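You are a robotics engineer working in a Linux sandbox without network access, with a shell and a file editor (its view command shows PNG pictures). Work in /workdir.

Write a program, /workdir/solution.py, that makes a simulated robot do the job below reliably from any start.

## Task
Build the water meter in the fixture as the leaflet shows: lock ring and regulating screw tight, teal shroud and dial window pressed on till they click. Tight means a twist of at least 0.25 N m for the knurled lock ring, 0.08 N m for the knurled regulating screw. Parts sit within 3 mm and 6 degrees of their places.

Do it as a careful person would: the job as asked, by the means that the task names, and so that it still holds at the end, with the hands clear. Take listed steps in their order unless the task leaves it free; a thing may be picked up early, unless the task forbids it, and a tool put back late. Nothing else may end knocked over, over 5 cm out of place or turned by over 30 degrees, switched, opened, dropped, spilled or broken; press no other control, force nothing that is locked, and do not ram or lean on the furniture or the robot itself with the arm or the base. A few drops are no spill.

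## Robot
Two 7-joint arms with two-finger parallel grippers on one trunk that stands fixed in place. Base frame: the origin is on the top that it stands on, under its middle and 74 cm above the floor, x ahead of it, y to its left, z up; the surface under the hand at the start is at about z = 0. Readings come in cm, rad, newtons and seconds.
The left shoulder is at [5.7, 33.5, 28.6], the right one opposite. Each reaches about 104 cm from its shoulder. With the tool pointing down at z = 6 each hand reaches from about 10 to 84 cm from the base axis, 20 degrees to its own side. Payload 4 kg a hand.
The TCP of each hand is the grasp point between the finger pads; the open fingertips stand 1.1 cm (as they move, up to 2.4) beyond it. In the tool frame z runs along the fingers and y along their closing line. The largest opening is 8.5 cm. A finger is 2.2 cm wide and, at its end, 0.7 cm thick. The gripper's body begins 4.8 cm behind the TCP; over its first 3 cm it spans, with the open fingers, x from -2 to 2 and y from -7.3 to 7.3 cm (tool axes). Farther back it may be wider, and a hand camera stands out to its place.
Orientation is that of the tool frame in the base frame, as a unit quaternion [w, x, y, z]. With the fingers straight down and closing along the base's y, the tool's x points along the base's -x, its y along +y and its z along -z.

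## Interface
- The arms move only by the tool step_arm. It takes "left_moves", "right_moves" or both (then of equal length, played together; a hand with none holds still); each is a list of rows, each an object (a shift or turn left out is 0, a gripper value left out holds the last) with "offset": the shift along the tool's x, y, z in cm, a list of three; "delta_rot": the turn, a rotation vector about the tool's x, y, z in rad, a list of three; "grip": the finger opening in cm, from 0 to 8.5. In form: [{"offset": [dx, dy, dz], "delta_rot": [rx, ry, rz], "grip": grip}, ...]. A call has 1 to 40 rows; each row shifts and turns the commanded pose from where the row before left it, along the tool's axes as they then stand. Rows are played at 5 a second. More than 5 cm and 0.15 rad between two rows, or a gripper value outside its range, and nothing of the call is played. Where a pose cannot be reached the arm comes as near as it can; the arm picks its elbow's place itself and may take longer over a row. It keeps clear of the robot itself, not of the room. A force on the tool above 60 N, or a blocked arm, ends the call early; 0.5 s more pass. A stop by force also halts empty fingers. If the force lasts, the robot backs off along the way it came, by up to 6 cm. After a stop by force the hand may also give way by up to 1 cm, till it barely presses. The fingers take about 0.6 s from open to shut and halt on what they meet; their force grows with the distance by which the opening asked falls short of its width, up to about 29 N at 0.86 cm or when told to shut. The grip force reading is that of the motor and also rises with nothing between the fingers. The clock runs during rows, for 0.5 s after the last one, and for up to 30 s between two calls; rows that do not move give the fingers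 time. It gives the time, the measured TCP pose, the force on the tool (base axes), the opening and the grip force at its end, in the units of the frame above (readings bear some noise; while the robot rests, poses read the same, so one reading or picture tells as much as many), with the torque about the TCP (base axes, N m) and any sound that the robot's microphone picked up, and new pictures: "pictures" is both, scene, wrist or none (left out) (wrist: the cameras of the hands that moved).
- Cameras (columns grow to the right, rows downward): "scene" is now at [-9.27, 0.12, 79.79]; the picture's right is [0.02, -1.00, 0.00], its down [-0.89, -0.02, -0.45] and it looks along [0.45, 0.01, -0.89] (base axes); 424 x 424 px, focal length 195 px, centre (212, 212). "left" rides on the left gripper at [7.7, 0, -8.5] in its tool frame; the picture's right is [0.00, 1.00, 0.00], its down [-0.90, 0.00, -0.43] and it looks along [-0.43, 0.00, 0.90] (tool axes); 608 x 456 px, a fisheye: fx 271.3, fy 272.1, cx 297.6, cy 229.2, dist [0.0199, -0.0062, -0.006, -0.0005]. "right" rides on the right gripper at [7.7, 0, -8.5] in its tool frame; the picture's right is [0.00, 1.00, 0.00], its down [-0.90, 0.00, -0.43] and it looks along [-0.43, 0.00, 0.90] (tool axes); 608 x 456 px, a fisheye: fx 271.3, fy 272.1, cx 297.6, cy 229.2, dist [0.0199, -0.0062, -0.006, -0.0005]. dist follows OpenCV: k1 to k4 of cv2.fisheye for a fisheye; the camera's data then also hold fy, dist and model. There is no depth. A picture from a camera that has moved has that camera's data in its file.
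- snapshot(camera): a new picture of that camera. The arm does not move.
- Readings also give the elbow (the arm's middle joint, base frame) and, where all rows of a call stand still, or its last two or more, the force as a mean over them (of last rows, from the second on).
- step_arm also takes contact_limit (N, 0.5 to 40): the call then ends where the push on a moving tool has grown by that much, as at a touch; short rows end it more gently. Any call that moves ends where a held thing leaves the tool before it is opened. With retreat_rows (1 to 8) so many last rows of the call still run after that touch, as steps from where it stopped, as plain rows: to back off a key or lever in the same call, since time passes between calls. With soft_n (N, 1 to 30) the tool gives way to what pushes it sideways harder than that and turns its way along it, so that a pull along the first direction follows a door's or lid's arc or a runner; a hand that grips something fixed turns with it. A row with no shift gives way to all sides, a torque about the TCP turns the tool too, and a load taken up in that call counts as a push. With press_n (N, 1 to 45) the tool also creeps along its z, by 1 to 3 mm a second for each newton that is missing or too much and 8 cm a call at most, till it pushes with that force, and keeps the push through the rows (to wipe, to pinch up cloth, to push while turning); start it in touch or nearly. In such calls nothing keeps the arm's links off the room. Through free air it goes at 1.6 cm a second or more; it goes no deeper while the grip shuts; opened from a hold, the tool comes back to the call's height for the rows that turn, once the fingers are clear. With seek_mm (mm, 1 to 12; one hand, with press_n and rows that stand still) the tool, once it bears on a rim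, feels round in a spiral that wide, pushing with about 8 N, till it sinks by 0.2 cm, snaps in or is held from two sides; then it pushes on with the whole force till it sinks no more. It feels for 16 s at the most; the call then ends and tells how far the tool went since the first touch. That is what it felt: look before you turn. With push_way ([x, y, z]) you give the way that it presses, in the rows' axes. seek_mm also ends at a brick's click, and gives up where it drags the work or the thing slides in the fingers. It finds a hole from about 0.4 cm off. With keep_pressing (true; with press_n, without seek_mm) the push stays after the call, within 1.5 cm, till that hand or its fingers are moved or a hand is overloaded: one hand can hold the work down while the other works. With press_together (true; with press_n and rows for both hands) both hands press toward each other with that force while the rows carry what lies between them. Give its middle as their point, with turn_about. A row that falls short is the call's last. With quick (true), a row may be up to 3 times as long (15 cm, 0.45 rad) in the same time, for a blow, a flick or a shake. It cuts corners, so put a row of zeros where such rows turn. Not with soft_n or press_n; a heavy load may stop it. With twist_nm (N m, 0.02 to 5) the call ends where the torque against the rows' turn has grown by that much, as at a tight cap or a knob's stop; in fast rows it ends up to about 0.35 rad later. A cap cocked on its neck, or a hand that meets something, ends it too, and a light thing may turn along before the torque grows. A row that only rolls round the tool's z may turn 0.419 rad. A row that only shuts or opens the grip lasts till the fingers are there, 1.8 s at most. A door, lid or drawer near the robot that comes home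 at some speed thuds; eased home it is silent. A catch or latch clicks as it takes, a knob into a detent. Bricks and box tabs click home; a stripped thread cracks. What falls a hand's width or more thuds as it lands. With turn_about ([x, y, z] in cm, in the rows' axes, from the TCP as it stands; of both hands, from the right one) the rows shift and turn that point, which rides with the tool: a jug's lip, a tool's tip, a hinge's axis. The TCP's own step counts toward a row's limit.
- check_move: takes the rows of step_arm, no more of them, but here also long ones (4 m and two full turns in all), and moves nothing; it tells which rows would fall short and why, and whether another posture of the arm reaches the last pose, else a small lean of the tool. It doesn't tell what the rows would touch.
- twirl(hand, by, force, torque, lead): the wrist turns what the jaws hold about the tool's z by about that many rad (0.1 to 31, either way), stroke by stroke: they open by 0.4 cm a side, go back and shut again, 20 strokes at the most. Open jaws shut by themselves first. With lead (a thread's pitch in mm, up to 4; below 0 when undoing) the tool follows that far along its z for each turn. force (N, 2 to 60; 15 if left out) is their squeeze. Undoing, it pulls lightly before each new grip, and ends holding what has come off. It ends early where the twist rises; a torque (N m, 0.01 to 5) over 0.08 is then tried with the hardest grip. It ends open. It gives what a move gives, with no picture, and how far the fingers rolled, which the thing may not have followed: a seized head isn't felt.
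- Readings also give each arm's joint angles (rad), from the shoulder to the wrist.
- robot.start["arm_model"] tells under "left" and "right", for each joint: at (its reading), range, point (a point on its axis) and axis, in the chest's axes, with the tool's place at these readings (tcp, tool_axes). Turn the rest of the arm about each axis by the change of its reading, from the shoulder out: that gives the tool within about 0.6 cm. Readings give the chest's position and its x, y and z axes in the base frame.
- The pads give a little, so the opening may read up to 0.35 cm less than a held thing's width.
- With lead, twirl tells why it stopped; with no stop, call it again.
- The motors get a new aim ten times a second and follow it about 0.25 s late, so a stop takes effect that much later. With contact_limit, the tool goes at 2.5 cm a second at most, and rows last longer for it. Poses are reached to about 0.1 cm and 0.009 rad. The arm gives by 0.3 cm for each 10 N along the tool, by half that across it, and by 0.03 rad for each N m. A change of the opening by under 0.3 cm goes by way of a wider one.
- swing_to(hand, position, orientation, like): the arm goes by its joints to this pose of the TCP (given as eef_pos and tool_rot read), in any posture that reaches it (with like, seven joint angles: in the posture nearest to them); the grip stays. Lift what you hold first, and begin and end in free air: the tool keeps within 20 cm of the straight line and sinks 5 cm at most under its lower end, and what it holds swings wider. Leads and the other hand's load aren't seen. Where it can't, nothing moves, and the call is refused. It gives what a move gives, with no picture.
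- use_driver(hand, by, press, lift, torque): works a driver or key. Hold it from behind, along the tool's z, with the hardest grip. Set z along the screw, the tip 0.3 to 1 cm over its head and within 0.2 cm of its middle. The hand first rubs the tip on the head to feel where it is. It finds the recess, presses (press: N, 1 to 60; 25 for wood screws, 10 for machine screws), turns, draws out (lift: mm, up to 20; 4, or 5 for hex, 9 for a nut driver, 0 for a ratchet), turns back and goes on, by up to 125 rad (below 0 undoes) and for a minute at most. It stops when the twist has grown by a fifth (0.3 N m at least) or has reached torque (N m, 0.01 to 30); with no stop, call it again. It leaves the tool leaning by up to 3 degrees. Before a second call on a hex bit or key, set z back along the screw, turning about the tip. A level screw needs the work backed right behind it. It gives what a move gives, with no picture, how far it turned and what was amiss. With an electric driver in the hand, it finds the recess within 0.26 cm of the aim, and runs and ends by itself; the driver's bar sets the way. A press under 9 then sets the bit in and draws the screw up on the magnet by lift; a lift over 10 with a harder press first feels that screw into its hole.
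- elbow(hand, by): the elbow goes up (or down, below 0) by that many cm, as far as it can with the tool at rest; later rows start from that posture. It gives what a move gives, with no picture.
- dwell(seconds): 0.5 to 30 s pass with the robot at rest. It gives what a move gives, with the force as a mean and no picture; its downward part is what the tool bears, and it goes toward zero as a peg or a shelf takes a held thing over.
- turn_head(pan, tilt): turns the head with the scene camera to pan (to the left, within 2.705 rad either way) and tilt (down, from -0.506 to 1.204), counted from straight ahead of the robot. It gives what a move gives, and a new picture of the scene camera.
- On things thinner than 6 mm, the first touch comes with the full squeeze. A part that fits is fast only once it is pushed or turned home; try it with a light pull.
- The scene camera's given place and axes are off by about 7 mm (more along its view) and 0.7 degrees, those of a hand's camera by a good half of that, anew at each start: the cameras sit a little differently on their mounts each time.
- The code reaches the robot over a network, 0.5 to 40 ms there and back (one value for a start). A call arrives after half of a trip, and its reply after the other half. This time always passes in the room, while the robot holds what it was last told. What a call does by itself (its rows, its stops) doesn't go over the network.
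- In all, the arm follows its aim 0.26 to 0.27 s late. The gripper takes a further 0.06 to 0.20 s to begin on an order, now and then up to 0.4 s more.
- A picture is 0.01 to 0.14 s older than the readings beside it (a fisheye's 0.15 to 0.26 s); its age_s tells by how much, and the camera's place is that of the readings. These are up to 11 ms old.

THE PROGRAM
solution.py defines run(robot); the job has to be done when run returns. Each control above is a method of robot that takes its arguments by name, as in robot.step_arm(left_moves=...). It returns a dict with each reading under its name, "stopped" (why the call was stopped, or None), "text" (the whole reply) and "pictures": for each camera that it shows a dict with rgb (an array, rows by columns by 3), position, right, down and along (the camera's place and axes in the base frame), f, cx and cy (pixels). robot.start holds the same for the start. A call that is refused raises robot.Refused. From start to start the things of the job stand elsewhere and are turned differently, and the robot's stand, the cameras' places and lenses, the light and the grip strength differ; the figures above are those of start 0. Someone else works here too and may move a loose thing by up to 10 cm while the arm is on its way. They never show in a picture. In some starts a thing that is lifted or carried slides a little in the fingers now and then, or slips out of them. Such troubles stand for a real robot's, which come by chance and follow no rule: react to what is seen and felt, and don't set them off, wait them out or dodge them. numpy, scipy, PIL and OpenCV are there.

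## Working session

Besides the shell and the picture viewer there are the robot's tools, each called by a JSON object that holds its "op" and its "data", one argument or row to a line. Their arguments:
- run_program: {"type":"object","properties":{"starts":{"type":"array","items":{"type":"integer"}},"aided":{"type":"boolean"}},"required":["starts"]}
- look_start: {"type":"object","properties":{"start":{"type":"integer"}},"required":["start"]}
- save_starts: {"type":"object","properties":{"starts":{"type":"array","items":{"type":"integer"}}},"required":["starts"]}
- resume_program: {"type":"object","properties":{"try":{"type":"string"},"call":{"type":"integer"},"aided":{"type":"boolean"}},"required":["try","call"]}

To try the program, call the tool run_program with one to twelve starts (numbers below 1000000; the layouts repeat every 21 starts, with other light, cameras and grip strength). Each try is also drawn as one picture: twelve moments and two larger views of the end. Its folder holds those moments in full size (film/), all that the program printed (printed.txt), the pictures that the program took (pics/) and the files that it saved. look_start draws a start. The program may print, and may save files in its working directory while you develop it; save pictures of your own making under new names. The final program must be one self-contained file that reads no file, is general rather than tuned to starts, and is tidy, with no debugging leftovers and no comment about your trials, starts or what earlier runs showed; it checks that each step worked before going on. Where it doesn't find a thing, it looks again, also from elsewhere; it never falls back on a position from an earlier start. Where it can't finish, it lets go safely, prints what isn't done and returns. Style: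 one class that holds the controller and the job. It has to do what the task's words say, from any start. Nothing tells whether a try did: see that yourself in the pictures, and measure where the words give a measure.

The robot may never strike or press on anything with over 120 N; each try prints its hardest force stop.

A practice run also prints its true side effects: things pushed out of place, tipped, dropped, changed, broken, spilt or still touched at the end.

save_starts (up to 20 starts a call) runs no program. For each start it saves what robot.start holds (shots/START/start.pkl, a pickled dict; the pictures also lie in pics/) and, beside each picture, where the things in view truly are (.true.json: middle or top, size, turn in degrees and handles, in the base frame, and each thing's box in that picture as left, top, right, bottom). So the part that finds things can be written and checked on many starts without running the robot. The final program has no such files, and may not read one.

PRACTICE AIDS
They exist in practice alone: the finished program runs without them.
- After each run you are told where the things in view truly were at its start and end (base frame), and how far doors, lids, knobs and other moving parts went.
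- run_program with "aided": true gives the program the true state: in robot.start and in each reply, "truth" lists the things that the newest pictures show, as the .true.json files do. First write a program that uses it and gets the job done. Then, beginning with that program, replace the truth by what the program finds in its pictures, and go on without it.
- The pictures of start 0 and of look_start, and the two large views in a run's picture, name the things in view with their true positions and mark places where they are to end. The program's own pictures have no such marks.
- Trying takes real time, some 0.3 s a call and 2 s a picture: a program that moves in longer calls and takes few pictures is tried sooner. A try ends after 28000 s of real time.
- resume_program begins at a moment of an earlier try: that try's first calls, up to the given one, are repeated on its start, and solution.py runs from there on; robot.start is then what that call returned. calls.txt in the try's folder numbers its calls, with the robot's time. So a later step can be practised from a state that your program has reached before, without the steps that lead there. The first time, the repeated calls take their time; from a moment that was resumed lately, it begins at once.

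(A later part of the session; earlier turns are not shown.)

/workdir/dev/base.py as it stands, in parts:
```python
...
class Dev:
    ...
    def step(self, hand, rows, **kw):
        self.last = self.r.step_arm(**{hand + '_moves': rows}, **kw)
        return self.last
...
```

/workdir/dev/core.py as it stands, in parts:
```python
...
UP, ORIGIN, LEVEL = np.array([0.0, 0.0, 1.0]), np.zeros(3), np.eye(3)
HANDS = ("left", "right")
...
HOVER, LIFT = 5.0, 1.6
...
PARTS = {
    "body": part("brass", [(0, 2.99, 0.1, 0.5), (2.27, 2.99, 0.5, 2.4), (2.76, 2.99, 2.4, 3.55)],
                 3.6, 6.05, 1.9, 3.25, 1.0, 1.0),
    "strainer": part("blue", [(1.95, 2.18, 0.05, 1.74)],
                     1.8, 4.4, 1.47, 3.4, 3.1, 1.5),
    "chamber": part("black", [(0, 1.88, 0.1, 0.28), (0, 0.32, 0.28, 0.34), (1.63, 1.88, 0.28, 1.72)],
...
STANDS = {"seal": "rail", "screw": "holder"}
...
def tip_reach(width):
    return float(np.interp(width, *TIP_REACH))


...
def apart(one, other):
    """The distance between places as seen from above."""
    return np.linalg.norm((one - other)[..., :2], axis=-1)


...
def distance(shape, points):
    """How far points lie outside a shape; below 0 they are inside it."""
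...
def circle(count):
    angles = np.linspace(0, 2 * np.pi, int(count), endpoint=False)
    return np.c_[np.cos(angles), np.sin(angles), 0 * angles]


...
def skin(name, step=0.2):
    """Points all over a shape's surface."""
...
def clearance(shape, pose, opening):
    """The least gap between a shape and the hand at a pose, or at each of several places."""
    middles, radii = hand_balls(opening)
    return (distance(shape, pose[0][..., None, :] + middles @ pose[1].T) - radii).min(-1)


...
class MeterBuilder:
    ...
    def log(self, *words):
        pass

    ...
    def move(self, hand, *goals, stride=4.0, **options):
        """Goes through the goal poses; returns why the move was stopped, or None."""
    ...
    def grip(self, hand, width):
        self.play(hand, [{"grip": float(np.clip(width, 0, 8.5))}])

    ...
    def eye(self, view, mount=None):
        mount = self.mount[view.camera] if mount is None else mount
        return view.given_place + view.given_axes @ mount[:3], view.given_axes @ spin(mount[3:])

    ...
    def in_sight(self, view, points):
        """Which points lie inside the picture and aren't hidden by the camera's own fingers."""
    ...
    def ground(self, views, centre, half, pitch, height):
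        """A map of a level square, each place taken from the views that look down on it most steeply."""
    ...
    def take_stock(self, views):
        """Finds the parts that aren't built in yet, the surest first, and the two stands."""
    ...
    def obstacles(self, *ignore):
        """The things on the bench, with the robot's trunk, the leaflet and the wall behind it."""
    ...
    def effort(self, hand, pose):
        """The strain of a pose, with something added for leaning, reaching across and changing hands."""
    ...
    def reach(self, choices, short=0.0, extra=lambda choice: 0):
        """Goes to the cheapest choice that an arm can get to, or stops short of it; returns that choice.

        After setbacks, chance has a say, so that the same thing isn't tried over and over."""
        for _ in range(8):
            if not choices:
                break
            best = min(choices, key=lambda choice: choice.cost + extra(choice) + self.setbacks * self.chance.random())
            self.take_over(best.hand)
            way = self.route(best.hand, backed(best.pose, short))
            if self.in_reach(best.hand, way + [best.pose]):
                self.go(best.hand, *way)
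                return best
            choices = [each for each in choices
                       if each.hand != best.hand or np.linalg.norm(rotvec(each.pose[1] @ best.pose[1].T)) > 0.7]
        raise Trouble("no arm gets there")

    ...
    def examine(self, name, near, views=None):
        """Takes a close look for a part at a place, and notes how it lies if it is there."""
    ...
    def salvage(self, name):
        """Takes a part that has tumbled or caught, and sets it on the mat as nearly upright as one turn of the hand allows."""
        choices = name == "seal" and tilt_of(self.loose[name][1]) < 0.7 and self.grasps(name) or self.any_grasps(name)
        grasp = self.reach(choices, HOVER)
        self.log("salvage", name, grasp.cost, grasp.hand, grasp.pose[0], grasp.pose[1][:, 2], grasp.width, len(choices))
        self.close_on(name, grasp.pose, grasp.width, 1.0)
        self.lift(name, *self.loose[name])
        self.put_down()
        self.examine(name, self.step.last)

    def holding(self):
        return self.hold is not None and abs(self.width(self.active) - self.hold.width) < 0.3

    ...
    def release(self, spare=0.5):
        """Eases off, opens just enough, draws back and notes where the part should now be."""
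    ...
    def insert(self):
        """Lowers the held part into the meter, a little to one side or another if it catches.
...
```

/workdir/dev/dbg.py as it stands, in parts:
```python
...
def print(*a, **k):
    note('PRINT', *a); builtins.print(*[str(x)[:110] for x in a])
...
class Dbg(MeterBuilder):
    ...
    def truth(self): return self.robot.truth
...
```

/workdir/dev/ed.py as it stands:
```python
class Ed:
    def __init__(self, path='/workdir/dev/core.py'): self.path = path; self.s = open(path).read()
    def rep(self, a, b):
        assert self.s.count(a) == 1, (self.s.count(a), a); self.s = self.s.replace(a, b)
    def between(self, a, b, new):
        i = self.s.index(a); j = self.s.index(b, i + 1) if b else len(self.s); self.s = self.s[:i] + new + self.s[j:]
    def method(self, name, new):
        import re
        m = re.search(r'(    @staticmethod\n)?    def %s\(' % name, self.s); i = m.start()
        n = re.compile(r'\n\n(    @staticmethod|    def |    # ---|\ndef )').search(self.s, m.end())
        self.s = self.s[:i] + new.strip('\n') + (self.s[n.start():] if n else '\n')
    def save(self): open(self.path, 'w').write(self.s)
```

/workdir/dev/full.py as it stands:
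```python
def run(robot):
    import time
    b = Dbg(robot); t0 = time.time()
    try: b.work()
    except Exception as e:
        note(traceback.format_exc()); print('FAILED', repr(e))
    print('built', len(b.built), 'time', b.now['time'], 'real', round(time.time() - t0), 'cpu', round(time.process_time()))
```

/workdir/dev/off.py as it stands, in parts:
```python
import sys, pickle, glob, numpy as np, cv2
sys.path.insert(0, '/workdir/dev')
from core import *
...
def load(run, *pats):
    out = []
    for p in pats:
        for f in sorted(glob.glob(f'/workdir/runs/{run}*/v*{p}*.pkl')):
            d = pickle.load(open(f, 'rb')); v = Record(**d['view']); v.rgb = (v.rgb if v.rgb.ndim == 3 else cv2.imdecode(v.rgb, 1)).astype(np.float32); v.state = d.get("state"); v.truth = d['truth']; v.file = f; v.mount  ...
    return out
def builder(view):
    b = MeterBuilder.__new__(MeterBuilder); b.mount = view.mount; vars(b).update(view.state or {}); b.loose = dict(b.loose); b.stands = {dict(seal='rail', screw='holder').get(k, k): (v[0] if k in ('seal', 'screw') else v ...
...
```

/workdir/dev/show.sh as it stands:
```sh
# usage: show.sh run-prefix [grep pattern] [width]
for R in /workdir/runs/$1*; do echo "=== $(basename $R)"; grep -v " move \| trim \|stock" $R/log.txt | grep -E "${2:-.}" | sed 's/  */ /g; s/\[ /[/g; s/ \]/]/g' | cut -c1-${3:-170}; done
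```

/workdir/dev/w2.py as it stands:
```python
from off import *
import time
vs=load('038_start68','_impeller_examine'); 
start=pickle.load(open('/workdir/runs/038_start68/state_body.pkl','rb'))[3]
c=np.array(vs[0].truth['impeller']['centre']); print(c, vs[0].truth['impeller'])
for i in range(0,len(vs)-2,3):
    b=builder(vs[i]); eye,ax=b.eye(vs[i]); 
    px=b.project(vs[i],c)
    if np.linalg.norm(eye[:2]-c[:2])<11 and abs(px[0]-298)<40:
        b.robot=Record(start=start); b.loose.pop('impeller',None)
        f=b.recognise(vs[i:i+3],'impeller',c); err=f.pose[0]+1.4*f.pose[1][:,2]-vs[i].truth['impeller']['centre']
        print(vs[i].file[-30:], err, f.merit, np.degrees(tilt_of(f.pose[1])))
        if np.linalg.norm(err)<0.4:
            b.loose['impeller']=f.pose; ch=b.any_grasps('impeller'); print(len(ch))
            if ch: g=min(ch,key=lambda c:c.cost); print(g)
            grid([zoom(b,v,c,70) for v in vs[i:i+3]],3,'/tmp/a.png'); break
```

```bash
cd /workdir/dev; cat > /tmp/e2.py <<'EOF'
import sys; sys.path.insert(0,'/workdir/dev')
from ed import Ed
e=Ed()
e.rep('''        grasp = self.reach(choices, HOVER)
        self.log("salvage"''','''        if not choices:
            return self.shove(name)
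        grasp = self.reach(choices, HOVER)
        self.log("salvage"''')
e.rep('''    def holding(self):''','''    def shove(self, name):
        """Where no grasp fits, the shut fingertips press on the part and draw it toward more room."""
        (place, axes), obstacles, choices = self.loose[name], self.obstacles(name, "mat"), []
        points = skin(name) @ axes.T + place
        ways = circle(12) * (0.8 if apart(self.step.last, self.meter) < 2 else 3.5)
        way = max(ways, key=lambda way: distance(obstacles, points + way).mean() + 0.1 * self.chance.random())
        top = points[points[:, 2] > points[:, 2].max() - 0.08]
        for tool in map(pointing_down, np.radians(np.arange(0, 360, 20))):
            places = np.vstack([top + tool @ (x, 0, -tip_reach(0)) for x in (0, -0.7, 0.7)])
            gaps = np.minimum(clearance(obstacles, (places, tool), 0), 0.5) - 0.05 * apart(places, top.mean(0))
            pose = places[gaps.argmax()], tool
            choices += [Record(cost=self.effort(hand, pose) - 10 * gaps.max(), hand=hand, pose=pose)
                        for hand in HANDS if gaps.max() > -0.1 and self.effort(hand, pose) < np.inf]
        place, tool = self.reach(choices, HOVER).pose
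        self.grip(self.active, 0)
        self.move(self.active, (place - 0.3 * UP, tool), stride=0.3, contact_limit=2)
        self.move(self.active, (self.aim[self.active][0] + way, tool), stride=0.2, press_n=3)
        self.log("shoved", name, place, way, self.pose(self.active)[0])
        self.aim[self.active], self.step.last = (self.pose(self.active)[0], tool), self.step.last + 0.7 * way
        self.release(0)
        self.examine(name, self.step.last)

    def holding(self):''')
e.save()
EOF
python3 /tmp/e2.py; python3 w2.py | cut -c1-300; cat > w3.py <<'EOF'
from off import *
import sys
for R in sorted(glob.glob('/workdir/runs/03[678]_*'))[int(sys.argv[1])::2]:
    run=R.split('/')[-1]; vs=load(run,'_survey')
    if not vs: continue
    b=builder(vs[-1]); b.built=[]; b.stands={}; b.setbacks=0; out=[]
    d=pickle.load(open(R+'/state_body.pkl','rb')); b.leaflet=d[0]['leaflet']; truth=d[2]
    b.log=lambda *w: out.append(w)
    b.take_stock(vs)
    bad=[n for n in PARTS if n in truth and (n not in b.loose or apart(b.loose[n][0],np.array(truth[n]['centre']))>0.6)]
    print(run,[(w[1],round(w[2],2),round(w[4],2)) for w in out if w[0]=='stand'],[(round(float(w[2]),2),round(float(w[4]),2)) for w in out if w[:2]==('stock','screw')],bad, b.loose['screw'][0]-truth['screw']['centre'] if 'screw' in b.loose else None)
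EOF
(python3 w3.py 0 & python3 w3.py 1; wait) | sed 's/np.float64//g'
```

```text
[22.1 -4.3  3.6] {'name': 'white impeller', 'centre': [22.1, -4.3, 3.6], 'size': [3.0, 2.7, 2.8], 'yaw': -129.0, 'tilt': 74, 'foot_top_z': [1.4, 5.8]}
rt68/v093_impeller_examine.pkl [ 0.013 -0.002 -0.141] 21.36898858046983 76.22141966942601
55
namespace(cost=np.float64(8.314688398447707), hand='right', pose=(array([22.315, -4.827,  6.343]), array([[-0.26 ,  0.965, -0.02 ],
       [ 0.966,  0.26 , -0.005],
       [ 0.   , -0.02 , -1.   ]])), width=np.float64(1.6058845726812017))
036_start22 [('seal', 0.4, (0.78)), ('screw', 0.36, (0.07))] [(1.0, 0.0)] [] [ 0.077  0.044 -0.9  ]
036_start44 [('seal', 0.46, (2.06)), ('screw', 0.33, (0.07))] [(0.99, 0.0)] [] [ 0.023 -0.005 -0.9  ]
036_start48 [('seal', 0.39, (3.65)), ('screw', 0.33, (0.07))] [(0.99, 0.0)] [] [-0.037 -0.042 -0.9  ]Traceback (most recent call last):
  File "/workdir/dev/w3.py", line 7, in <module>
    d=pickle.load(open(R+'/state_body.pkl','rb')); b.leaflet=d[0]['leaflet']; truth=d[2]
                  ~~~~^^^^^^^^^^^^^^^^^^^^^^^^^^
FileNotFoundError: [Errno 2] No such file or directory: '/workdir/runs/036_start46/state_body.pkl'
Traceback (most recent call last):
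  File "/workdir/dev/w3.py", line 7, in <module>
    d=pickle.load(open(R+'/state_body.pkl','rb')); b.leaflet=d[0]['leaflet']; truth=d[2]
                  ~~~~^^^^^^^^^^^^^^^^^^^^^^^^^^
FileNotFoundError: [Errno 2] No such file or directory: '/workdir/runs/036_start55/state_body.pkl'
```

```bash
cd /workdir/dev; sed -i "s|sorted(glob.glob('/workdir/runs/03\[678\]_\*'))|sorted(glob.glob('/workdir/runs/03[78]_*'))|" w3.py; (python3 w3.py 0 & python3 w3.py 1; wait) | sed 's/np.float64//g'
```

```text
037_start64 [('seal', 0.35, (0.93)), ('screw', 0.28, (0.16))] [(1.0, 0.0)] [] [ 0.018 -0.057 -0.9  ]
037_start70 [('seal', 0.44, (5.28)), ('screw', 0.31, (0.21))] [(0.99, 0.0)] [] [ 0.029  0.127 -0.9  ]
038_start63 [('seal', 0.37, (0.49)), ('screw', 0.29, (0.25))] [(1.0, 0.0)] [] [ 0.037 -0.001 -0.9  ]
038_start67 [('seal', 0.44, (4.65)), ('screw', 0.3, (0.16))] [(0.99, 0.0)] [] [ 0.061  0.152 -0.9  ]
038_start77 [('seal', 0.37, (1.63)), ('screw', 0.34, (0.07))] [(0.98, 0.11)] [] [ 0.026 -0.078 -0.9  ]
037_start65 [('seal', 0.51, (1.95)), ('screw', 0.32, (0.16))] [(0.98, 0.0)] [] [ 0.074  0.051 -0.9  ]
037_start76 [('seal', 0.44, (4.59)), ('screw', 0.31, (0.07))] [(0.99, 0.0)] [] [ 0.006  0.004 -0.9  ]
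038_start66 [('seal', 0.39, (4.24)), ('screw', 0.27, (0.16))] [(1.0, 0.14)] [] [-0.025  0.027 -0.9  ]
038_start68 [('seal', 0.43, (4.83)), ('screw', 0.33, (0.16))] [(0.99, 0.15)] [] [ 0.056  0.035 -0.9  ]
038_start79 [('seal', 0.42, (4.97)), ('screw', 0.31, (0.29))] [(0.24, 0.0)] [] [-0.017 -0.055 -0.9  ]
```

```bash
cd /workdir/dev; cat > /tmp/e3.py <<'EOF'
import sys; sys.path.insert(0,'/workdir/dev')
from ed import Ed
e=Ed()
e.rep('''        if score > 0.25 and apart(pose[0], near) < length + 2:
''','''        if score > 0.18 and apart(pose[0], near) < length + 2 and apart(pose[0], self.stands.get(STANDS[name], pose)[0]) < 2:
''')
e.save()
EOF
python3 /tmp/e3.py; cat > w4.py <<'EOF'
from off import *
vs=load('038_start79','_survey'); b=builder(vs[-1])
for v in vs: print(b.eye(v)[0], b.eye(v)[1][:,2], b.in_sight(v,np.array([[79,7,2.6]])))
g=b.ground(vs,np.array([60,0,0]),36,0.1,2.5)
cv2.imwrite('/tmp/a.png',np.clip(g.rgb[::-1,::-1,::-1],0,255))
EOF
python3 w4.py
```

```text
[ 23.301 -19.676  33.489] [ 0.08   0.423 -0.903] [ True]
[52.087 -0.104 33.451] [-0.21   0.373 -0.904] [ True]
[73.353  4.319 33.698] [-0.217  0.082 -0.973] [ True]
[ 53.303 -12.882  34.274] [-0.329 -0.274 -0.904] [False]
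[20.696  6.508 34.302] [ 0.325 -0.282 -0.903] [False]
[ 73.387 -16.728  34.4  ] [-0.223 -0.075 -0.972] [ True][ WARN:0@0.966] global loadsave.cpp:1063 imwrite_ Unsupported depth image for selected encoder is fallbacked to CV_8U.
```

View /tmp/a.png

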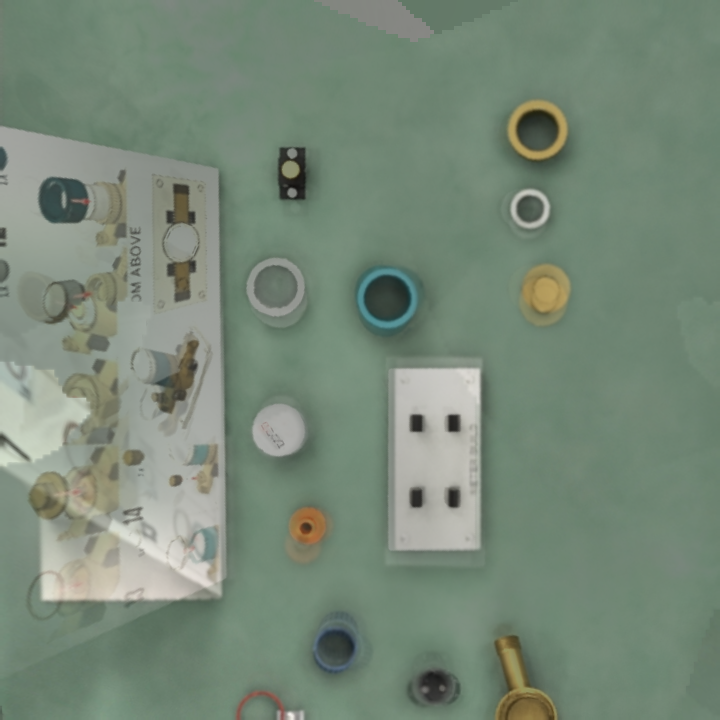

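```bash
cd /workdir; cat dev/core.py dev/dbg.py dev/full.py > solution.py; python3 -c "import ast;ast.parse(open('solution.py').read())"
```

```text
(no output)
```

{"op": "run_program", "data": {
  "starts": [80,81,82,83,84,85,86,87,88,89,90,91],
  "aided": true
}}

```text
start 80: the program ran to its end; ended at 1318 s after 703 calls; force stops 0; side effects: none; picture: runs/039_start80/film.png
truly, at the start (base frame, cm): brass meter body middle [25.8, -20.7, 1.8], turned 22.0 degrees; blue strainer ring middle [37.1, -1.9, 0.9], turned -28.0 degrees; black measuring chamber middle [36.7, -10.7, 0.9], turned 10.0 degrees; white impeller middle [14.5, -4.4, 1.4], turned 12.0 degrees; orange chamber cover middle [36.3, 7.4, 0.7], turned 5.0 degrees; red seal ring middle [24.7, 10.8, 0.6], turned -9.0 degrees; brass sealing plate middle [60.4, -19.6, 0.7], turned 10.0 degrees; steel shield ring middle [66.2, -10.7, 0.5], turned 11.0 degrees; dial register middle [60.5, 5.5, 1.6], turned -29.0 degrees; knurled lock ring middle [81.8, -20.8, 1.1], turned 6.0 degrees; teal shroud middle [74.0, -7.1, 1.4], turned 5.0 degrees; white dial window middle [69.2, 7.4, 0.7], turned -2.0 degrees; knurled regulating screw middle [79.0, 7.0, 1.8], turned 0.0 degrees; leaflet middle [57.1, 23.8, 13.3], turned -5.0 degrees
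truly, at the end (base frame, cm): brass meter body middle [50.0, -7.6, 2.8], turned 0.0 degrees; dial register middle [50.0, -7.5, 6.8], turned 0.0 degrees; knurled lock ring middle [50.0, -7.6, 5.0], turned -1.0 degrees; teal shroud middle [50.0, -7.6, 7.5], turned 4.0 degrees; white dial window middle [50.0, -7.6, 9.2], turned -32.0 degrees; knurled regulating screw middle [43.9, -7.6, 4.6], turned -159.0 degrees; leaflet middle [57.1, 23.8, 13.3], turned -5.0 degrees
The meter is built.
built 13 time 1318.2 real 1901 cpu 166

start 81: the program ran to its end; ended at 1337 s after 666 calls; force stops 0; side effects: none; picture: runs/039_start81/film.png
truly, at the start (base frame, cm): brass meter body middle [14.5, 18.0, 1.8], turned -61.0 degrees; blue strainer ring middle [38.4, -2.6, 0.9], turned -112.0 degrees; black measuring chamber middle [33.9, 17.9, 0.9], turned -107.0 degrees; white impeller middle [29.1, 24.1, 1.4], turned -125.0 degrees; orange chamber cover middle [42.4, 15.4, 0.7], turned -95.0 degrees; red seal ring middle [42.1, 25.6, 1.0], turned -83.0 degrees; brass sealing plate middle [11.3, -13.7, 0.7], turned -74.0 degrees; steel shield ring middle [26.0, -20.4, 0.5], turned -66.0 degrees; dial register middle [36.7, -16.1, 1.6], turned -110.0 degrees; knurled lock ring middle [16.8, -37.7, 1.1], turned -109.0 degrees; teal shroud middle [36.6, -24.7, 1.4], turned -91.0 degrees; white dial window middle [47.6, -21.9, 0.7], turned -103.0 degrees; knurled regulating screw middle [42.0, -34.0, 1.8], turned -90.0 degrees; leaflet middle [57.4, 4.6, 13.3], turned -91.0 degrees
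truly, at the end (base frame, cm): brass meter body middle [27.5, -4.9, 2.8], turned -89.0 degrees; brass sealing plate middle [27.5, -5.0, 4.4], turned -53.0 degrees; steel shield ring middle [27.4, -5.0, 4.5], turned -47.0 degrees; dial register middle [27.6, -4.9, 6.8], turned -92.0 degrees; knurled lock ring middle [27.5, -4.9, 5.0], turned 167.0 degrees; teal shroud middle [27.5, -4.9, 7.5], turned -51.0 degrees; white dial window middle [27.5, -4.9, 9.2], turned -112.0 degrees; knurled regulating screw middle [27.4, 1.2, 4.6], turned 118.0 degrees
Trying again: the body did not come up with the hand.
The meter is built.
built 13 time 1337.4 real 1922 cpu 199

start 82: the program ran to its end; ended at 1272 s after 662 calls; force stops 0; side effects: none; picture: runs/039_start82/film.png
truly, at the start (base frame, cm): brass meter body middle [24.7, -18.8, 1.8], turned -5.0 degrees; blue strainer ring middle [34.8, 6.2, 0.9], turned -3.0 degrees; black measuring chamber middle [27.3, -4.9, 0.9], turned -3.0 degrees; white impeller middle [16.6, -5.0, 1.4], turned -8.0 degrees; orange chamber cover middle [43.6, 4.3, 0.7], turned 29.0 degrees; red seal ring middle [25.1, 5.2, 0.6], turned 31.0 degrees; brass sealing plate middle [65.6, -16.6, 0.7], turned 6.0 degrees; steel shield ring middle [73.5, -14.9, 0.5], turned 5.0 degrees; dial register middle [54.8, 2.6, 1.6], turned 3.0 degrees; knurled lock ring middle [87.3, -11.9, 1.1], turned 26.0 degrees; teal shroud middle [71.1, -5.0, 1.4], turned 8.0 degrees; white dial window middle [64.6, 5.6, 0.7], turned -5.0 degrees; knurled regulating screw middle [79.0, 7.0, 1.8], turned 0.0 degrees; leaflet middle [58.0, 22.6, 13.3], turned 0.0 degrees
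truly, at the end (base frame, cm): brass meter body middle [49.9, -7.5, 2.8], turned 0.0 degrees; dial register middle [49.8, -7.5, 6.8], turned 0.0 degrees; knurled lock ring middle [49.9, -7.5, 5.0], turned 39.0 degrees; teal shroud middle [49.9, -7.5, 7.5], turned 20.0 degrees; white dial window middle [49.9, -7.5, 9.2], turned -15.0 degrees; knurled regulating screw middle [43.8, -7.5, 4.6], turned 159.0 degrees; leaflet middle [58.0, 22.6, 13.3], turned 0.0 degrees
The meter is built.
built 13 time 1271.7 real 1627 cpu 162

start 83: the program ran to its end; ended at 1422 s after 753 calls; force stops 0; side effects: none; picture: runs/039_start83/film.png
truly, at the start (base frame, cm): brass meter body middle [21.2, 26.4, 1.8], turned -100.0 degrees; blue strainer ring middle [37.4, 14.4, 0.9], turned -96.0 degrees; black measuring chamber middle [31.9, 28.8, 0.9], turned -97.0 degrees; white impeller middle [29.9, 36.8, 1.4], turned -110.0 degrees; orange chamber cover middle [40.4, 23.9, 0.7], turned -87.0 degrees; red seal ring middle [44.4, 37.6, 0.6], turned -97.0 degrees; brass sealing plate middle [16.9, -3.7, 0.7], turned -93.0 degrees; steel shield ring middle [22.3, -13.6, 0.5], turned -86.0 degrees; dial register middle [39.3, -2.1, 1.6], turned -68.0 degrees; knurled lock ring middle [18.1, -29.5, 1.1], turned -68.0 degrees; teal shroud middle [30.3, -17.0, 1.4], turned -126.0 degrees; white dial window middle [41.3, -14.5, 0.7], turned -91.0 degrees; knurled regulating screw middle [42.0, -24.0, 1.8], turned -90.0 degrees; leaflet middle [59.2, 8.2, 13.3], turned -82.0 degrees
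truly, at the end (base frame, cm): brass meter body middle [27.5, 5.1, 2.8], turned -89.0 degrees; dial register middle [27.5, 5.1, 6.8], turned -91.0 degrees; knurled lock ring middle [27.5, 5.1, 5.0], turned -93.0 degrees; teal shroud middle [27.5, 5.1, 7.5], turned -114.0 degrees; white dial window middle [27.5, 5.1, 9.2], turned -62.0 degrees; knurled regulating screw middle [27.5, 11.2, 4.6], turned 104.0 degrees
Trying again: the left hand did not get where it should (stopped in row 12 (left hand): the held thing left th
Trying again: the plate has shifted between the fingers.
Trying again: the left hand did not get where it should (stopped in row 11 (left hand): the held thing left th
The meter is built.
built 13 time 1421.8 real 1989 cpu 202

start 84: the program ran to its end; ended at 1520 s after 809 calls; force stops 0; side effects: none; picture: runs/039_start84/film.png
truly, at the start (base frame, cm): brass meter body middle [22.0, 31.8, 1.8], turned -113.0 degrees; blue strainer ring middle [35.0, 18.9, 0.9], turned -53.0 degrees; black measuring chamber middle [34.9, 26.6, 0.9], turned -83.0 degrees; white impeller middle [35.3, 34.0, 1.4], turned -101.0 degrees; orange chamber cover middle [42.7, 17.8, 0.7], turned -93.0 degrees; red seal ring middle [41.9, 33.7, 1.0], turned -99.0 degrees; brass sealing plate middle [19.2, -11.2, 0.7], turned -78.0 degrees; steel shield ring middle [22.2, -22.2, 0.5], turned -79.0 degrees; dial register middle [37.7, -4.0, 1.6], turned -96.0 degrees; knurled lock ring middle [33.4, -31.2, 1.1], turned -78.0 degrees; teal shroud middle [30.9, -12.1, 1.4], turned -93.0 degrees; white dial window middle [49.2, -12.0, 0.7], turned -64.0 degrees; knurled regulating screw middle [42.0, -24.0, 1.8], turned -90.0 degrees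; leaflet middle [57.7, 18.2, 13.3], turned -91.0 degrees
truly, at the end (base frame, cm): brass meter body middle [27.5, 5.1, 2.8], turned -90.0 degrees; brass sealing plate middle [27.5, 5.0, 4.3], turned -58.0 degrees; steel shield ring middle [27.5, 5.0, 4.5], turned -58.0 degrees; dial register middle [27.6, 5.2, 6.8], turned -91.0 degrees; knurled lock ring middle [27.5, 5.1, 5.0], turned -35.0 degrees; teal shroud middle [27.5, 5.1, 7.5], turned -83.0 degrees; white dial window middle [27.5, 5.1, 9.2], turned -4.0 degrees; knurled regulating screw middle [27.5, 11.2, 4.6], turned 99.0 degrees
Trying again: the fingers met something on their way to the seal.
Trying again: the fingers met something on their way to the seal.
Trying again: the fingers did not get the seal.
Trying again: the fingers did not get the seal.
The meter is built.
built 13 time 1519.8 real 2145 cpu 257

start 85: the program ran to its end; ended at 1678 s after 900 calls; force stops 0; side effects: none; picture: runs/039_start85/film.png
truly, at the start (base frame, cm): brass meter body middle [19.3, 30.9, 1.8], turned -68.0 degrees; blue strainer ring middle [36.6, 19.6, 0.9], turned -113.0 degrees; black measuring chamber middle [30.0, 26.1, 0.9], turned -100.0 degrees; white impeller middle [35.9, 28.3, 1.4], turned -100.0 degrees; orange chamber cover middle [43.5, 24.1, 0.7], turned -66.0 degrees; red seal ring middle [42.5, 34.5, 1.0], turned -111.0 degrees; brass sealing plate middle [25.2, -11.9, 0.7], turned -68.0 degrees; steel shield ring middle [16.4, -20.5, 0.5], turned -81.0 degrees; dial register middle [37.2, -4.1, 1.6], turned -116.0 degrees; knurled lock ring middle [30.4, -32.3, 1.1], turned -57.0 degrees; teal shroud middle [25.1, -21.0, 1.4], turned -81.0 degrees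; white dial window middle [43.1, -16.5, 0.7], turned -90.0 degrees; knurled regulating screw middle [42.0, -24.0, 1.8], turned -90.0 degrees; leaflet middle [58.5, -3.3, 13.3], turned -93.0 degrees
truly, at the end (base frame, cm): brass meter body middle [27.5, 5.0, 2.8], turned -89.0 degrees; blue strainer ring middle [27.6, 4.9, 2.4], turned -135.0 degrees; white impeller middle [27.7, 4.9, 3.2], turned -139.0 degrees; orange chamber cover middle [27.7, 4.9, 3.7], turned -107.0 degrees; red seal ring middle [27.4, 5.0, 3.6], turned -132.0 degrees; brass sealing plate middle [25.2, -11.9, 0.7], turned -68.0 degrees; steel shield ring middle [16.4, -20.5, 0.5], turned -81.0 degrees; dial register middle [37.2, -4.1, 1.6], turned -116.0 degrees; knurled lock ring middle [30.4, -32.3, 1.1], turned -57.0 degrees; teal shroud middle [25.1, -21.0, 1.4], turned -81.0 degrees; white dial window middle [43.1, -16.5, 0.7], turned -90.0 degrees; knurled regulating screw middle [42.0, -24.0, 1.8], turned -90.0 degrees
Trying again: the fingers did not get the seal.
Trying again: the fingers met something on their way to the seal.
Trying again: the fingers met something on their way to the seal.
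Trying again: the fingers did not get the seal.
Trying again: the fingers did not get the seal.
Trying again: the fingers met something on their way to the seal.
Trying again: the seal slipped out of the fingers.
Trying again: the fingers met something on their way to the seal.
Trying again: the fingers did not get the seal.
Trying again: the fingers met something on their way to the seal.
Trying again: the fingers did not get the seal.
Trying again: the fingers met something on their way to the seal.
Trying again: no arm gets there.
Trying again: the fingers did not get the seal.
Stopped: the seal could not be put in. Not built in: seal, plate, shield, lock, register, shroud, window, scre
built 5 time 1678.4 real 2126 cpu 439

start 86: the program ran to its end; ended at 1325 s after 720 calls; force stops 0; side effects: none; picture: runs/039_start86/film.png
truly, at the start (base frame, cm): brass meter body middle [19.3, 25.0, 1.8], turned -103.0 degrees; blue strainer ring middle [28.3, 14.7, 0.9], turned -87.0 degrees; black measuring chamber middle [29.7, 22.1, 0.9], turned -94.0 degrees; white impeller middle [28.8, 30.9, 1.4], turned -69.0 degrees; orange chamber cover middle [35.1, 10.7, 0.7], turned -76.0 degrees; red seal ring middle [38.8, 28.9, 0.8], turned -90.0 degrees; brass sealing plate middle [12.7, -11.6, 0.7], turned -115.0 degrees; steel shield ring middle [19.6, -21.7, 0.5], turned -82.0 degrees; dial register middle [34.1, -6.6, 1.6], turned -126.0 degrees; knurled lock ring middle [8.1, -20.9, 1.1], turned -97.0 degrees; teal shroud middle [25.2, -29.1, 1.4], turned -94.0 degrees; white dial window middle [28.4, -16.1, 0.7], turned -63.0 degrees; knurled regulating screw middle [37.0, -29.0, 1.8], turned -90.0 degrees; leaflet middle [52.0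, 2.9, 13.3], turned -90.0 degrees
truly, at the end (base frame, cm): brass meter body middle [22.5, 0.0, 2.8], turned -90.0 degrees; dial register middle [22.5, 0.1, 6.8], turned -91.0 degrees; knurled lock ring middle [22.5, 0.0, 5.0], turned 129.0 degrees; teal shroud middle [22.5, 0.0, 7.5], turned -84.0 degrees; white dial window middle [22.5, 0.0, 9.2], turned -63.0 degrees; knurled regulating screw middle [22.4, 6.1, 4.6], turned 114.0 degrees
Trying again: the fingers did not get the chamber.
Trying again: the seal did not come up with the hand.
The meter is built.
built 13 time 1324.9 real 1939 cpu 174

start 87: the program ran to its end; ended at 1323 s after 671 calls; force stops 0; side effects: none; picture: runs/039_start87/film.png
truly, at the start (base frame, cm): brass meter body middle [21.9, 27.8, 1.8], turned -58.0 degrees; blue strainer ring middle [45.4, 8.3, 0.9], turned -74.0 degrees; black measuring chamber middle [33.5, 26.8, 0.9], turned -95.0 degrees; white impeller middle [45.6, 27.7, 1.4], turned -111.0 degrees; orange chamber cover middle [43.8, 19.4, 0.7], turned -67.0 degrees; red seal ring middle [41.3, 38.0, 0.6], turned -86.0 degrees; brass sealing plate middle [15.1, -1.9, 0.7], turned -99.0 degrees; steel shield ring middle [16.0, -19.4, 0.5], turned -83.0 degrees; dial register middle [36.6, -5.1, 1.6], turned -93.0 degrees; knurled lock ring middle [25.2, -31.5, 1.1], turned -54.0 degrees; teal shroud middle [31.9, -19.7, 1.4], turned -51.0 degrees; white dial window middle [44.4, -5.8, 0.7], turned -103.0 degrees; knurled regulating screw middle [42.0, -24.0, 1.8], turned -90.0 degrees; leaflet middle [61.1, 1.3, 13.3], turned -93.0 degrees
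truly, at the end (base frame, cm): brass meter body middle [27.5, 5.1, 2.8], turned -89.0 degrees; dial register middle [27.6, 5.1, 6.8], turned -89.0 degrees; knurled lock ring middle [27.5, 5.1, 5.0], turned -51.0 degrees; teal shroud middle [27.5, 5.1, 7.5], turned -41.0 degrees; white dial window middle [27.5, 5.1, 9.2], turned -112.0 degrees
Trying again: the body did not come up with the hand.
The meter is built.
built 13 time 1322.8 real 1943 cpu 220

start 88: the program ran to its end; ended at 1514 s after 817 calls; force stops 0; side effects: none; picture: runs/039_start88/film.png
truly, at the start (base frame, cm): brass meter body middle [22.4, 29.1, 1.8], turned -53.0 degrees; blue strainer ring middle [35.4, 15.7, 0.9], turned -75.0 degrees; black measuring chamber middle [35.4, 28.6, 0.9], turned -112.0 degrees; white impeller middle [42.2, 24.5, 1.4], turned -103.0 degrees; orange chamber cover middle [42.1, 11.7, 0.7], turned -81.0 degrees; red seal ring middle [41.8, 38.6, 0.6], turned -96.0 degrees; brass sealing plate middle [23.4, -10.6, 0.7], turned -114.0 degrees; steel shield ring middle [16.0, -13.9, 0.5], turned -96.0 degrees; dial register middle [31.9, -12.0, 1.6], turned -83.0 degrees; knurled lock ring middle [29.8, -29.1, 1.1], turned -116.0 degrees; teal shroud middle [32.6, -20.1, 1.4], turned -83.0 degrees; white dial window middle [39.8, -10.6, 0.7], turned -83.0 degrees; knurled regulating screw middle [42.0, -24.0, 1.8], turned -90.0 degrees; leaflet middle [59.1, 5.4, 13.3], turned -99.0 degrees
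truly, at the end (base frame, cm): brass meter body middle [27.5, 4.9, 2.8], turned -89.0 degrees; brass sealing plate middle [27.5, 4.9, 4.3], turned -104.0 degrees; steel shield ring middle [27.5, 4.9, 4.5], turned -6.0 degrees; dial register middle [27.4, 4.9, 6.8], turned -89.0 degrees; knurled lock ring middle [27.5, 4.9, 5.0], turned -114.0 degrees; teal shroud middle [27.5, 4.9, 7.5], turned -53.0 degrees; white dial window middle [27.5, 4.9, 9.2], turned -53.0 degrees; knurled regulating screw middle [27.4, 11.0, 4.6], turned 100.0 degrees
Trying again: the left hand did not get where it should (stopped in row 10 (left hand): the held thing left th
Trying again: the fingers did not get the seal.
Trying again: the left hand did not get where it should (stopped in row 12 (left hand): the held thing left th
Trying again: the left hand did not get where it should (stopped in row 8 (left hand): the held thing left the
The meter is built.
built 13 time 1514.1 real 2007 cpu 177

start 89: the program ran to its end; ended at 2287 s after 1218 calls; force stops 0; side effects: none; picture: runs/039_start89/film.png
truly, at the start (base frame, cm): brass meter body middle [10.3, 10.4, 1.8], turned -84.0 degrees; blue strainer ring middle [33.6, 7.3, 0.9], turned -65.0 degrees; black measuring chamber middle [18.6, 10.0, 0.9], turned -117.0 degrees; white impeller middle [23.0, 30.5, 1.4], turned -52.0 degrees; orange chamber cover middle [27.7, 17.8, 0.7], turned -85.0 degrees; red seal ring middle [37.8, 28.8, 0.6], turned -103.0 degrees; brass sealing plate middle [7.4, -8.2, 0.7], turned -78.0 degrees; steel shield ring middle [13.2, -24.6, 0.5], turned -59.0 degrees; dial register middle [22.6, -19.4, 1.6], turned -100.0 degrees; knurled lock ring middle [26.7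, -40.3, 1.1], turned -100.0 degrees; teal shroud middle [32.5, -25.2, 1.4], turned -91.0 degrees; white dial window middle [32.9, -14.5, 0.7], turned -118.0 degrees; knurled regulating screw middle [37.0, -34.0, 1.8], turned -90.0 degrees; leaflet middle [55.9, 0.0, 13.3], turned -87.0 degrees
truly, at the end (base frame, cm): brass meter body middle [22.5, -5.0, 2.8], turned -90.0 degrees; dial register middle [22.5, -5.0, 6.8], turned -90.0 degrees; knurled lock ring middle [22.5, -5.0, 5.0], turned -49.0 degrees; teal shroud middle [22.5, -5.0, 7.5], turned -107.0 degrees; white dial window middle [22.5, -5.0, 9.2], turned -87.0 degrees; knurled regulating screw middle [22.5, 1.1, 4.6], turned 113.0 degrees
Trying again: the left hand did not get where it should (stopped in row 11 (left hand): the held thing left th
Trying again: the fingers met something on their way to the seal.
Trying again: the fingers did not get the seal.
Trying again: the fingers met something on their way to the seal.
Trying again: the fingers met something on their way to the seal.
Trying again: the fingers did not get the seal.
Trying again: the fingers did not get the seal.
Trying again: the fingers did not get the seal.
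Trying again: the fingers did not get the seal.
Trying again: the fingers met something on their way to the seal.
Trying again: the fingers did not get the seal.
Trying again: the fingers met something on their way to the seal.
Trying again: the fingers did not get the seal.
The meter is built.
built 13 time 2287.1 real 2601 cpu 341

start 90: the program ran to its end; ended at 1807 s after 957 calls; force stops 0; side effects: none; picture: runs/039_start90/film.png
truly, at the start (base frame, cm): brass meter body middle [9.7, 17.7, 1.8], turned -66.0 degrees; blue strainer ring middle [28.3, 19.3, 0.9], turned -81.0 degrees; black measuring chamber middle [24.1, 27.1, 0.9], turned -58.0 degrees; white impeller middle [28.0, 38.4, 1.4], turned -96.0 degrees; orange chamber cover middle [36.3, 19.4, 0.7], turned -81.0 degrees; red seal ring middle [36.4, 37.6, 0.6], turned -111.0 degrees; brass sealing plate middle [20.5, -12.8, 0.7], turned -88.0 degrees; steel shield ring middle [13.0, -11.9, 0.5], turned -105.0 degrees; dial register middle [32.4, -0.6, 1.6], turned -82.0 degrees; knurled lock ring middle [21.6, -29.7, 1.1], turned -88.0 degrees; teal shroud middle [32.5, -9.6, 1.4], turned -82.0 degrees; white dial window middle [44.5, -13.3, 0.7], turned -79.0 degrees; knurled regulating screw middle [37.0, -24.0, 1.8], turned -90.0 degrees; leaflet middle [54.2, 15.2, 13.3], turned -82.0 degrees
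truly, at the end (base frame, cm): brass meter body middle [22.5, 5.0, 2.8], turned -91.0 degrees; dial register middle [22.6, 5.1, 6.8], turned -89.0 degrees; knurled lock ring middle [22.5, 5.0, 5.0], turned -93.0 degrees; teal shroud middle [22.5, 5.0, 7.5], turned -62.0 degrees; white dial window middle [22.5, 5.0, 9.2], turned -59.0 degrees; knurled regulating screw middle [22.6, 11.1, 4.6], turned 96.0 degrees
Trying again: the fingers did not get the cover.
Trying again: the fingers did not get the seal.
Trying again: the fingers did not get the seal.
Trying again: the fingers did not get the seal.
Trying again: the fingers did not get the seal.
Trying again: the fingers did not get the seal.
Trying again: the fingers did not get the seal.
Trying again: the fingers did not get the seal.
The meter is built.
built 13 time 1807.4 real 2402 cpu 291

start 91: the program ran to its end; ended at 1160 s after 580 calls; force stops 0; side effects: none; picture: runs/039_start91/film.png
truly, at the start (base frame, cm): brass meter body middle [19.8, 25.4, 1.8], turned -102.0 degrees; blue strainer ring middle [40.9, 13.3, 0.9], turned -68.0 degrees; black measuring chamber middle [31.9, 26.8, 0.9], turned -54.0 degrees; white impeller middle [30.9, 36.3, 1.4], turned -120.0 degrees; orange chamber cover middle [40.8, 24.5, 0.7], turned -62.0 degrees; red seal ring middle [40.6, 39.1, 0.6], turned -71.0 degrees; brass sealing plate middle [17.3, -6.5, 0.7], turned -76.0 degrees; steel shield ring middle [24.7, -20.9, 0.5], turned -71.0 degrees; dial register middle [41.7, -4.1, 1.6], turned -57.0 degrees; knurled lock ring middle [14.6, -19.4, 1.1], turned -66.0 degrees; teal shroud middle [34.9, -17.3, 1.4], turned -117.0 degrees; white dial window middle [47.6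, -15.7, 0.7], turned -111.0 degrees; knurled regulating screw middle [42.0, -24.0, 1.8], turned -90.0 degrees; leaflet middle [59.9, 12.4, 13.3], turned -96.0 degrees
truly, at the end (base frame, cm): brass meter body middle [27.5, 5.1, 2.8], turned -90.0 degrees; dial register middle [27.5, 5.0, 6.8], turned -91.0 degrees; knurled lock ring middle [27.5, 5.1, 5.0], turned -73.0 degrees; teal shroud middle [27.5, 5.1, 7.5], turned -87.0 degrees; white dial window middle [27.5, 5.1, 9.2], turned -40.0 degrees; knurled regulating screw middle [27.4, 11.2, 4.6], turned 106.0 degrees
The meter is built.
built 13 time 1159.5 real 1662 cpu 161
```

```bash
cd /workdir; for s in 84 90 85; do sh dev/show.sh 039_start$s "." 190 | sed -n '/CHECKPOINT seal/,/CHECKPOINT plate/p' | grep -v "check\|hunch" | head -26; done
```

```text
CHECKPOINT seal 240
[414 #248] spot seal [np.float32(1.0), np.float32(1.0)] [41.86 33.7 0.73] 1.0 0.3
[414 #248] stand seal 0.435 [42.01 33.95 0.] 0.292
[428 #260] gripped seal 5.15 5.2 18.1 [0.08 0.06 0.09]
[429 #262] held seal 1.0 [0.14 0.11 0.]
[435 #266] hold seal 0.014 1.0 1.0 5.15
[440 #271] lowered seal [-0.08 -0.08 0.09] [-0.7, 0.1, -0.3] 5.15
[452 #283] fit seal [27.34 4.87 3.83] off seat [-0.11 -0.25 0.43] tilt 16.435 share 0.552 look 1.121 colour 0.504 gap -0.099 merit 68.277
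 truth True err [-0.05 0.01 -0.12] tilt 15 yaw -119.0 
[477 #285] salvage seal 5.467 left [27.09 5. 5.75] [0.14 -0.06 -0.99] 5.198 539
PRINT Trying again: the fingers met something on their way to the seal.
[530 #314] fit seal [24.3 4.18 3.25] off seat [-3.14 -0.93 -0.15] tilt 89.583 share 0.34 look 0.411 colour 0.015 gap -0.355 merit 1.389
 truth False err [-3.05 -0.59 -0.85] tilt 14 yaw -118.0 
[552 #326] fit seal [27.45 4.76 3.81] off seat [0. -0.35 0.41] tilt 15.921 share 0.62 look 1.1 colour 0.569 gap -0.118 merit 76.399
 truth True err [-0.04 -0.01 -0.14] tilt 14 yaw -118.0 
[578 #328] salvage seal 4.785 left [27.47 4.75 5.79] [-0.04 0. -1.] 5.199 1342
PRINT Trying again: the fingers met something on their way to the seal.
[608 #354] fit seal [27.35 4.77 3.75] off seat [-0.1 -0.34 0.35] tilt 16.42 share 0.617 look 1.078 colour 0.531 gap -0.11 merit 78.223
 truth True err [-0.04 -0.09 -0.2] tilt 14 yaw -116.0 
[637 #356] salvage seal 5.347 left [27.25 4.81 6.03] [0.05 -0.01 -1.] 5.199 842
[646 #364] gripped seal 5.95 5.199 39.5 [0.08 -0.02 0.04]
PRINT Trying again: the fingers did not get the seal.
[670 #388] fit seal [27.47 4.84 4.09] off seat [0.02 -0.27 0.69] tilt 15.451 share 0.582 look 0.956 colour 0.453 gap -0.061 merit 63.197
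 truth True err [0.09 -0.03 0.14] tilt 14 yaw -116.0 
[704 #391] salvage seal 5.165 right [27.37 5.24 5.71] [-0.01 -0.26 -0.96] 5.199 1312
[713 #400] gripped seal 6.01 5.199 39.7 [-0. -0.06 -0.]
CHECKPOINT seal 310
[526 #318] spot seal [np.float32(1.0), np.float32(1.0)] [36.4 37.56 0.44] 1.0 0.3
[526 #318] stand seal 0.45 [36.95 33.91 0.] 3.691
[538 #328] gripped seal 5.11 5.2 8.5 [-0.05 0.08 0.02]
[540 #330] held seal 0.917 [0.02 0.09 0.]
[546 #334] hold seal -0.007 1.0 0.917 5.11
[549 #336] lowered seal [-0.02 -0.11 0.16] [-0.2, 0.1, -0.4] 5.11
[562 #348] fit seal [22.34 4.96 3.37] off seat [-0.14 0.03 -0.03] tilt 0.394 share 0.601 look 0.821 colour 0.347 gap -0.05 merit 80.155
 truth True err [-0.06 0.26 -0.58] tilt 16 yaw -145.0 BADFIT
[586 #350] salvage seal 5.172 left [22.22 4.76 5.76] [0.09 -0.04 -1.] 5.199 699
[595 #357] gripped seal 6.14 5.199 21.6 [-0. -0.07 0.2]
PRINT Trying again: the fingers did not get the seal.
[625 #381] fit seal [22.4 4.63 3.91] off seat [-0.08 -0.29 0.51] tilt 16.148 share 0.605 look 1.082 colour 0.523 gap -0.059 merit 77.312
 truth True err [0.02 -0.03 -0.04] tilt 16 yaw -145.0 
 >> 383 elbow ['left hand out of reach, approached as far as the arm can: row 1']
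[637 #383] elbow left [-0.154, 0.469, 0.639, 1.136, -0.271, 1.62, 0.426] [-0.25, 0.447, 0.456, 1.134, -0.188, 1.602, 0.361]
[643 #385] salvage seal 9.05 right [22.48 5.04 6.27] [-0.06 -0.36 -0.93] 5.2 8
[651 #392] gripped seal 6.09 5.2 21.7 [0.03 0.02 -0.08]
PRINT Trying again: the fingers did not get the seal.
[681 #416] fit seal [22.36 4.69 3.86] off seat [-0.13 -0.24 0.46] tilt 16.59 share 0.627 look 1.099 colour 0.5 gap -0.099 merit 86.073
 truth True err [-0.03 -0.07 -0.1] tilt 16 yaw -146.0 
[708 #418] salvage seal 5.872 right [22.28 5.23 6.07] [0.01 -0.28 -0.96] 5.198 477
[716 #423] gripped seal 4.83 5.198 1.3 [-0.5 0.17 0.11]
PRINT Trying again: the fingers did not get the seal.
[756 #448] fit seal [22.49 4.63 3.87] off seat [0.01 -0.3 0.47] tilt 17.211 share 0.578 look 1.075 colour 0.528 gap -0.125 merit 65.084
 truth True err [0.01 -0.03 -0.08] tilt 16 yaw -147.0 
CHECKPOINT seal 247
[427 #255] spot seal [np.float32(1.0), np.float32(1.0)] [42.53 34.46 0.79] 1.0 0.3
[427 #255] stand seal 0.435 [41.98 34.11 0.] 0.652
[442 #264] gripped seal 5.13 5.2 16.7 [-0.01 0.05 0.08]
[442 #266] held seal 0.944 [-0.06 0.24 0.]
[449 #270] hold seal -0.03 0.944 0.944 5.13
[455 #275] lowered seal [-0.06 0.04 0.12] [0.3, -0.9, 0.2] 5.13
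[466 #287] fit seal [27.53 4.78 3.81] off seat [0.03 -0.26 0.41] tilt 16.246 share 0.647 look 1.168 colour 0.519 gap -0.118 merit 98.152
 truth True err [0.02 -0.08 -0.15] tilt 16 yaw -122.0 
[492 #289] salvage seal 5.122 left [27.37 4.8 5.84] [0.07 0.01 -1.] 5.199 1023
[500 #296] gripped seal 6.03 5.199 41.3 [0.02 0.05 0.22]
PRINT Trying again: the fingers did not get the seal.
 >> 302 elbow ['left hand out of reach, approached as far as the arm can: row 1']
[512 #302] elbow left [-0.187, 0.457, 0.579, 1.145, -0.244, 1.602, 0.405] [-0.332, 0.433, 0.316, 1.141, -0.131, 1.583, 0.316]
[538 #322] fit seal [27.47 4.82 4.09] off seat [-0.04 -0.22 0.69] tilt 17.959 share 0.568 look 1.01 colour 0.461 gap -0.057 merit 66.109
 truth True err [-0.04 -0.04 0.13] tilt 16 yaw -123.0 
[561 #324] salvage seal 6.011 right [27.34 5.13 5.57] [0.07 0. -1.] 5.199 474
PRINT Trying again: the fingers met something on their way to the seal.
[597 #350] fit seal [27.53 4.78 3.8] off seat [0.03 -0.27 0.4] tilt 17.06 share 0.574 look 1.094 colour 0.509 gap -0.118 merit 68.8
 truth True err [0.02 -0.08 -0.15] tilt 16 yaw -123.0 
[624 #352] salvage seal 5.688 right [27.31 5.64 5.6] [0.09 -0.26 -0.96] 5.199 496
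PRINT Trying again: the fingers met something on their way to the seal.
[661 #380] fit seal [27.57 4.77 3.79] off seat [0.06 -0.27 0.39] tilt 16.508 share 0.666 look 1.093 colour 0.529 gap -0.115 merit 93.305
 truth True err [0.05 -0.08 -0.17] tilt 16 yaw -124.0 
 >> 382 elbow ['right hand out of reach, approached as far as the arm can: row 1']
[675 #382] elbow right [-0.187, 0.459, 0.586, 1.148, -0.251, 1.6, 0.414] [-0.314, 0.436, 0.351, 1.145, -0.15, 1.583, 0.332]
```

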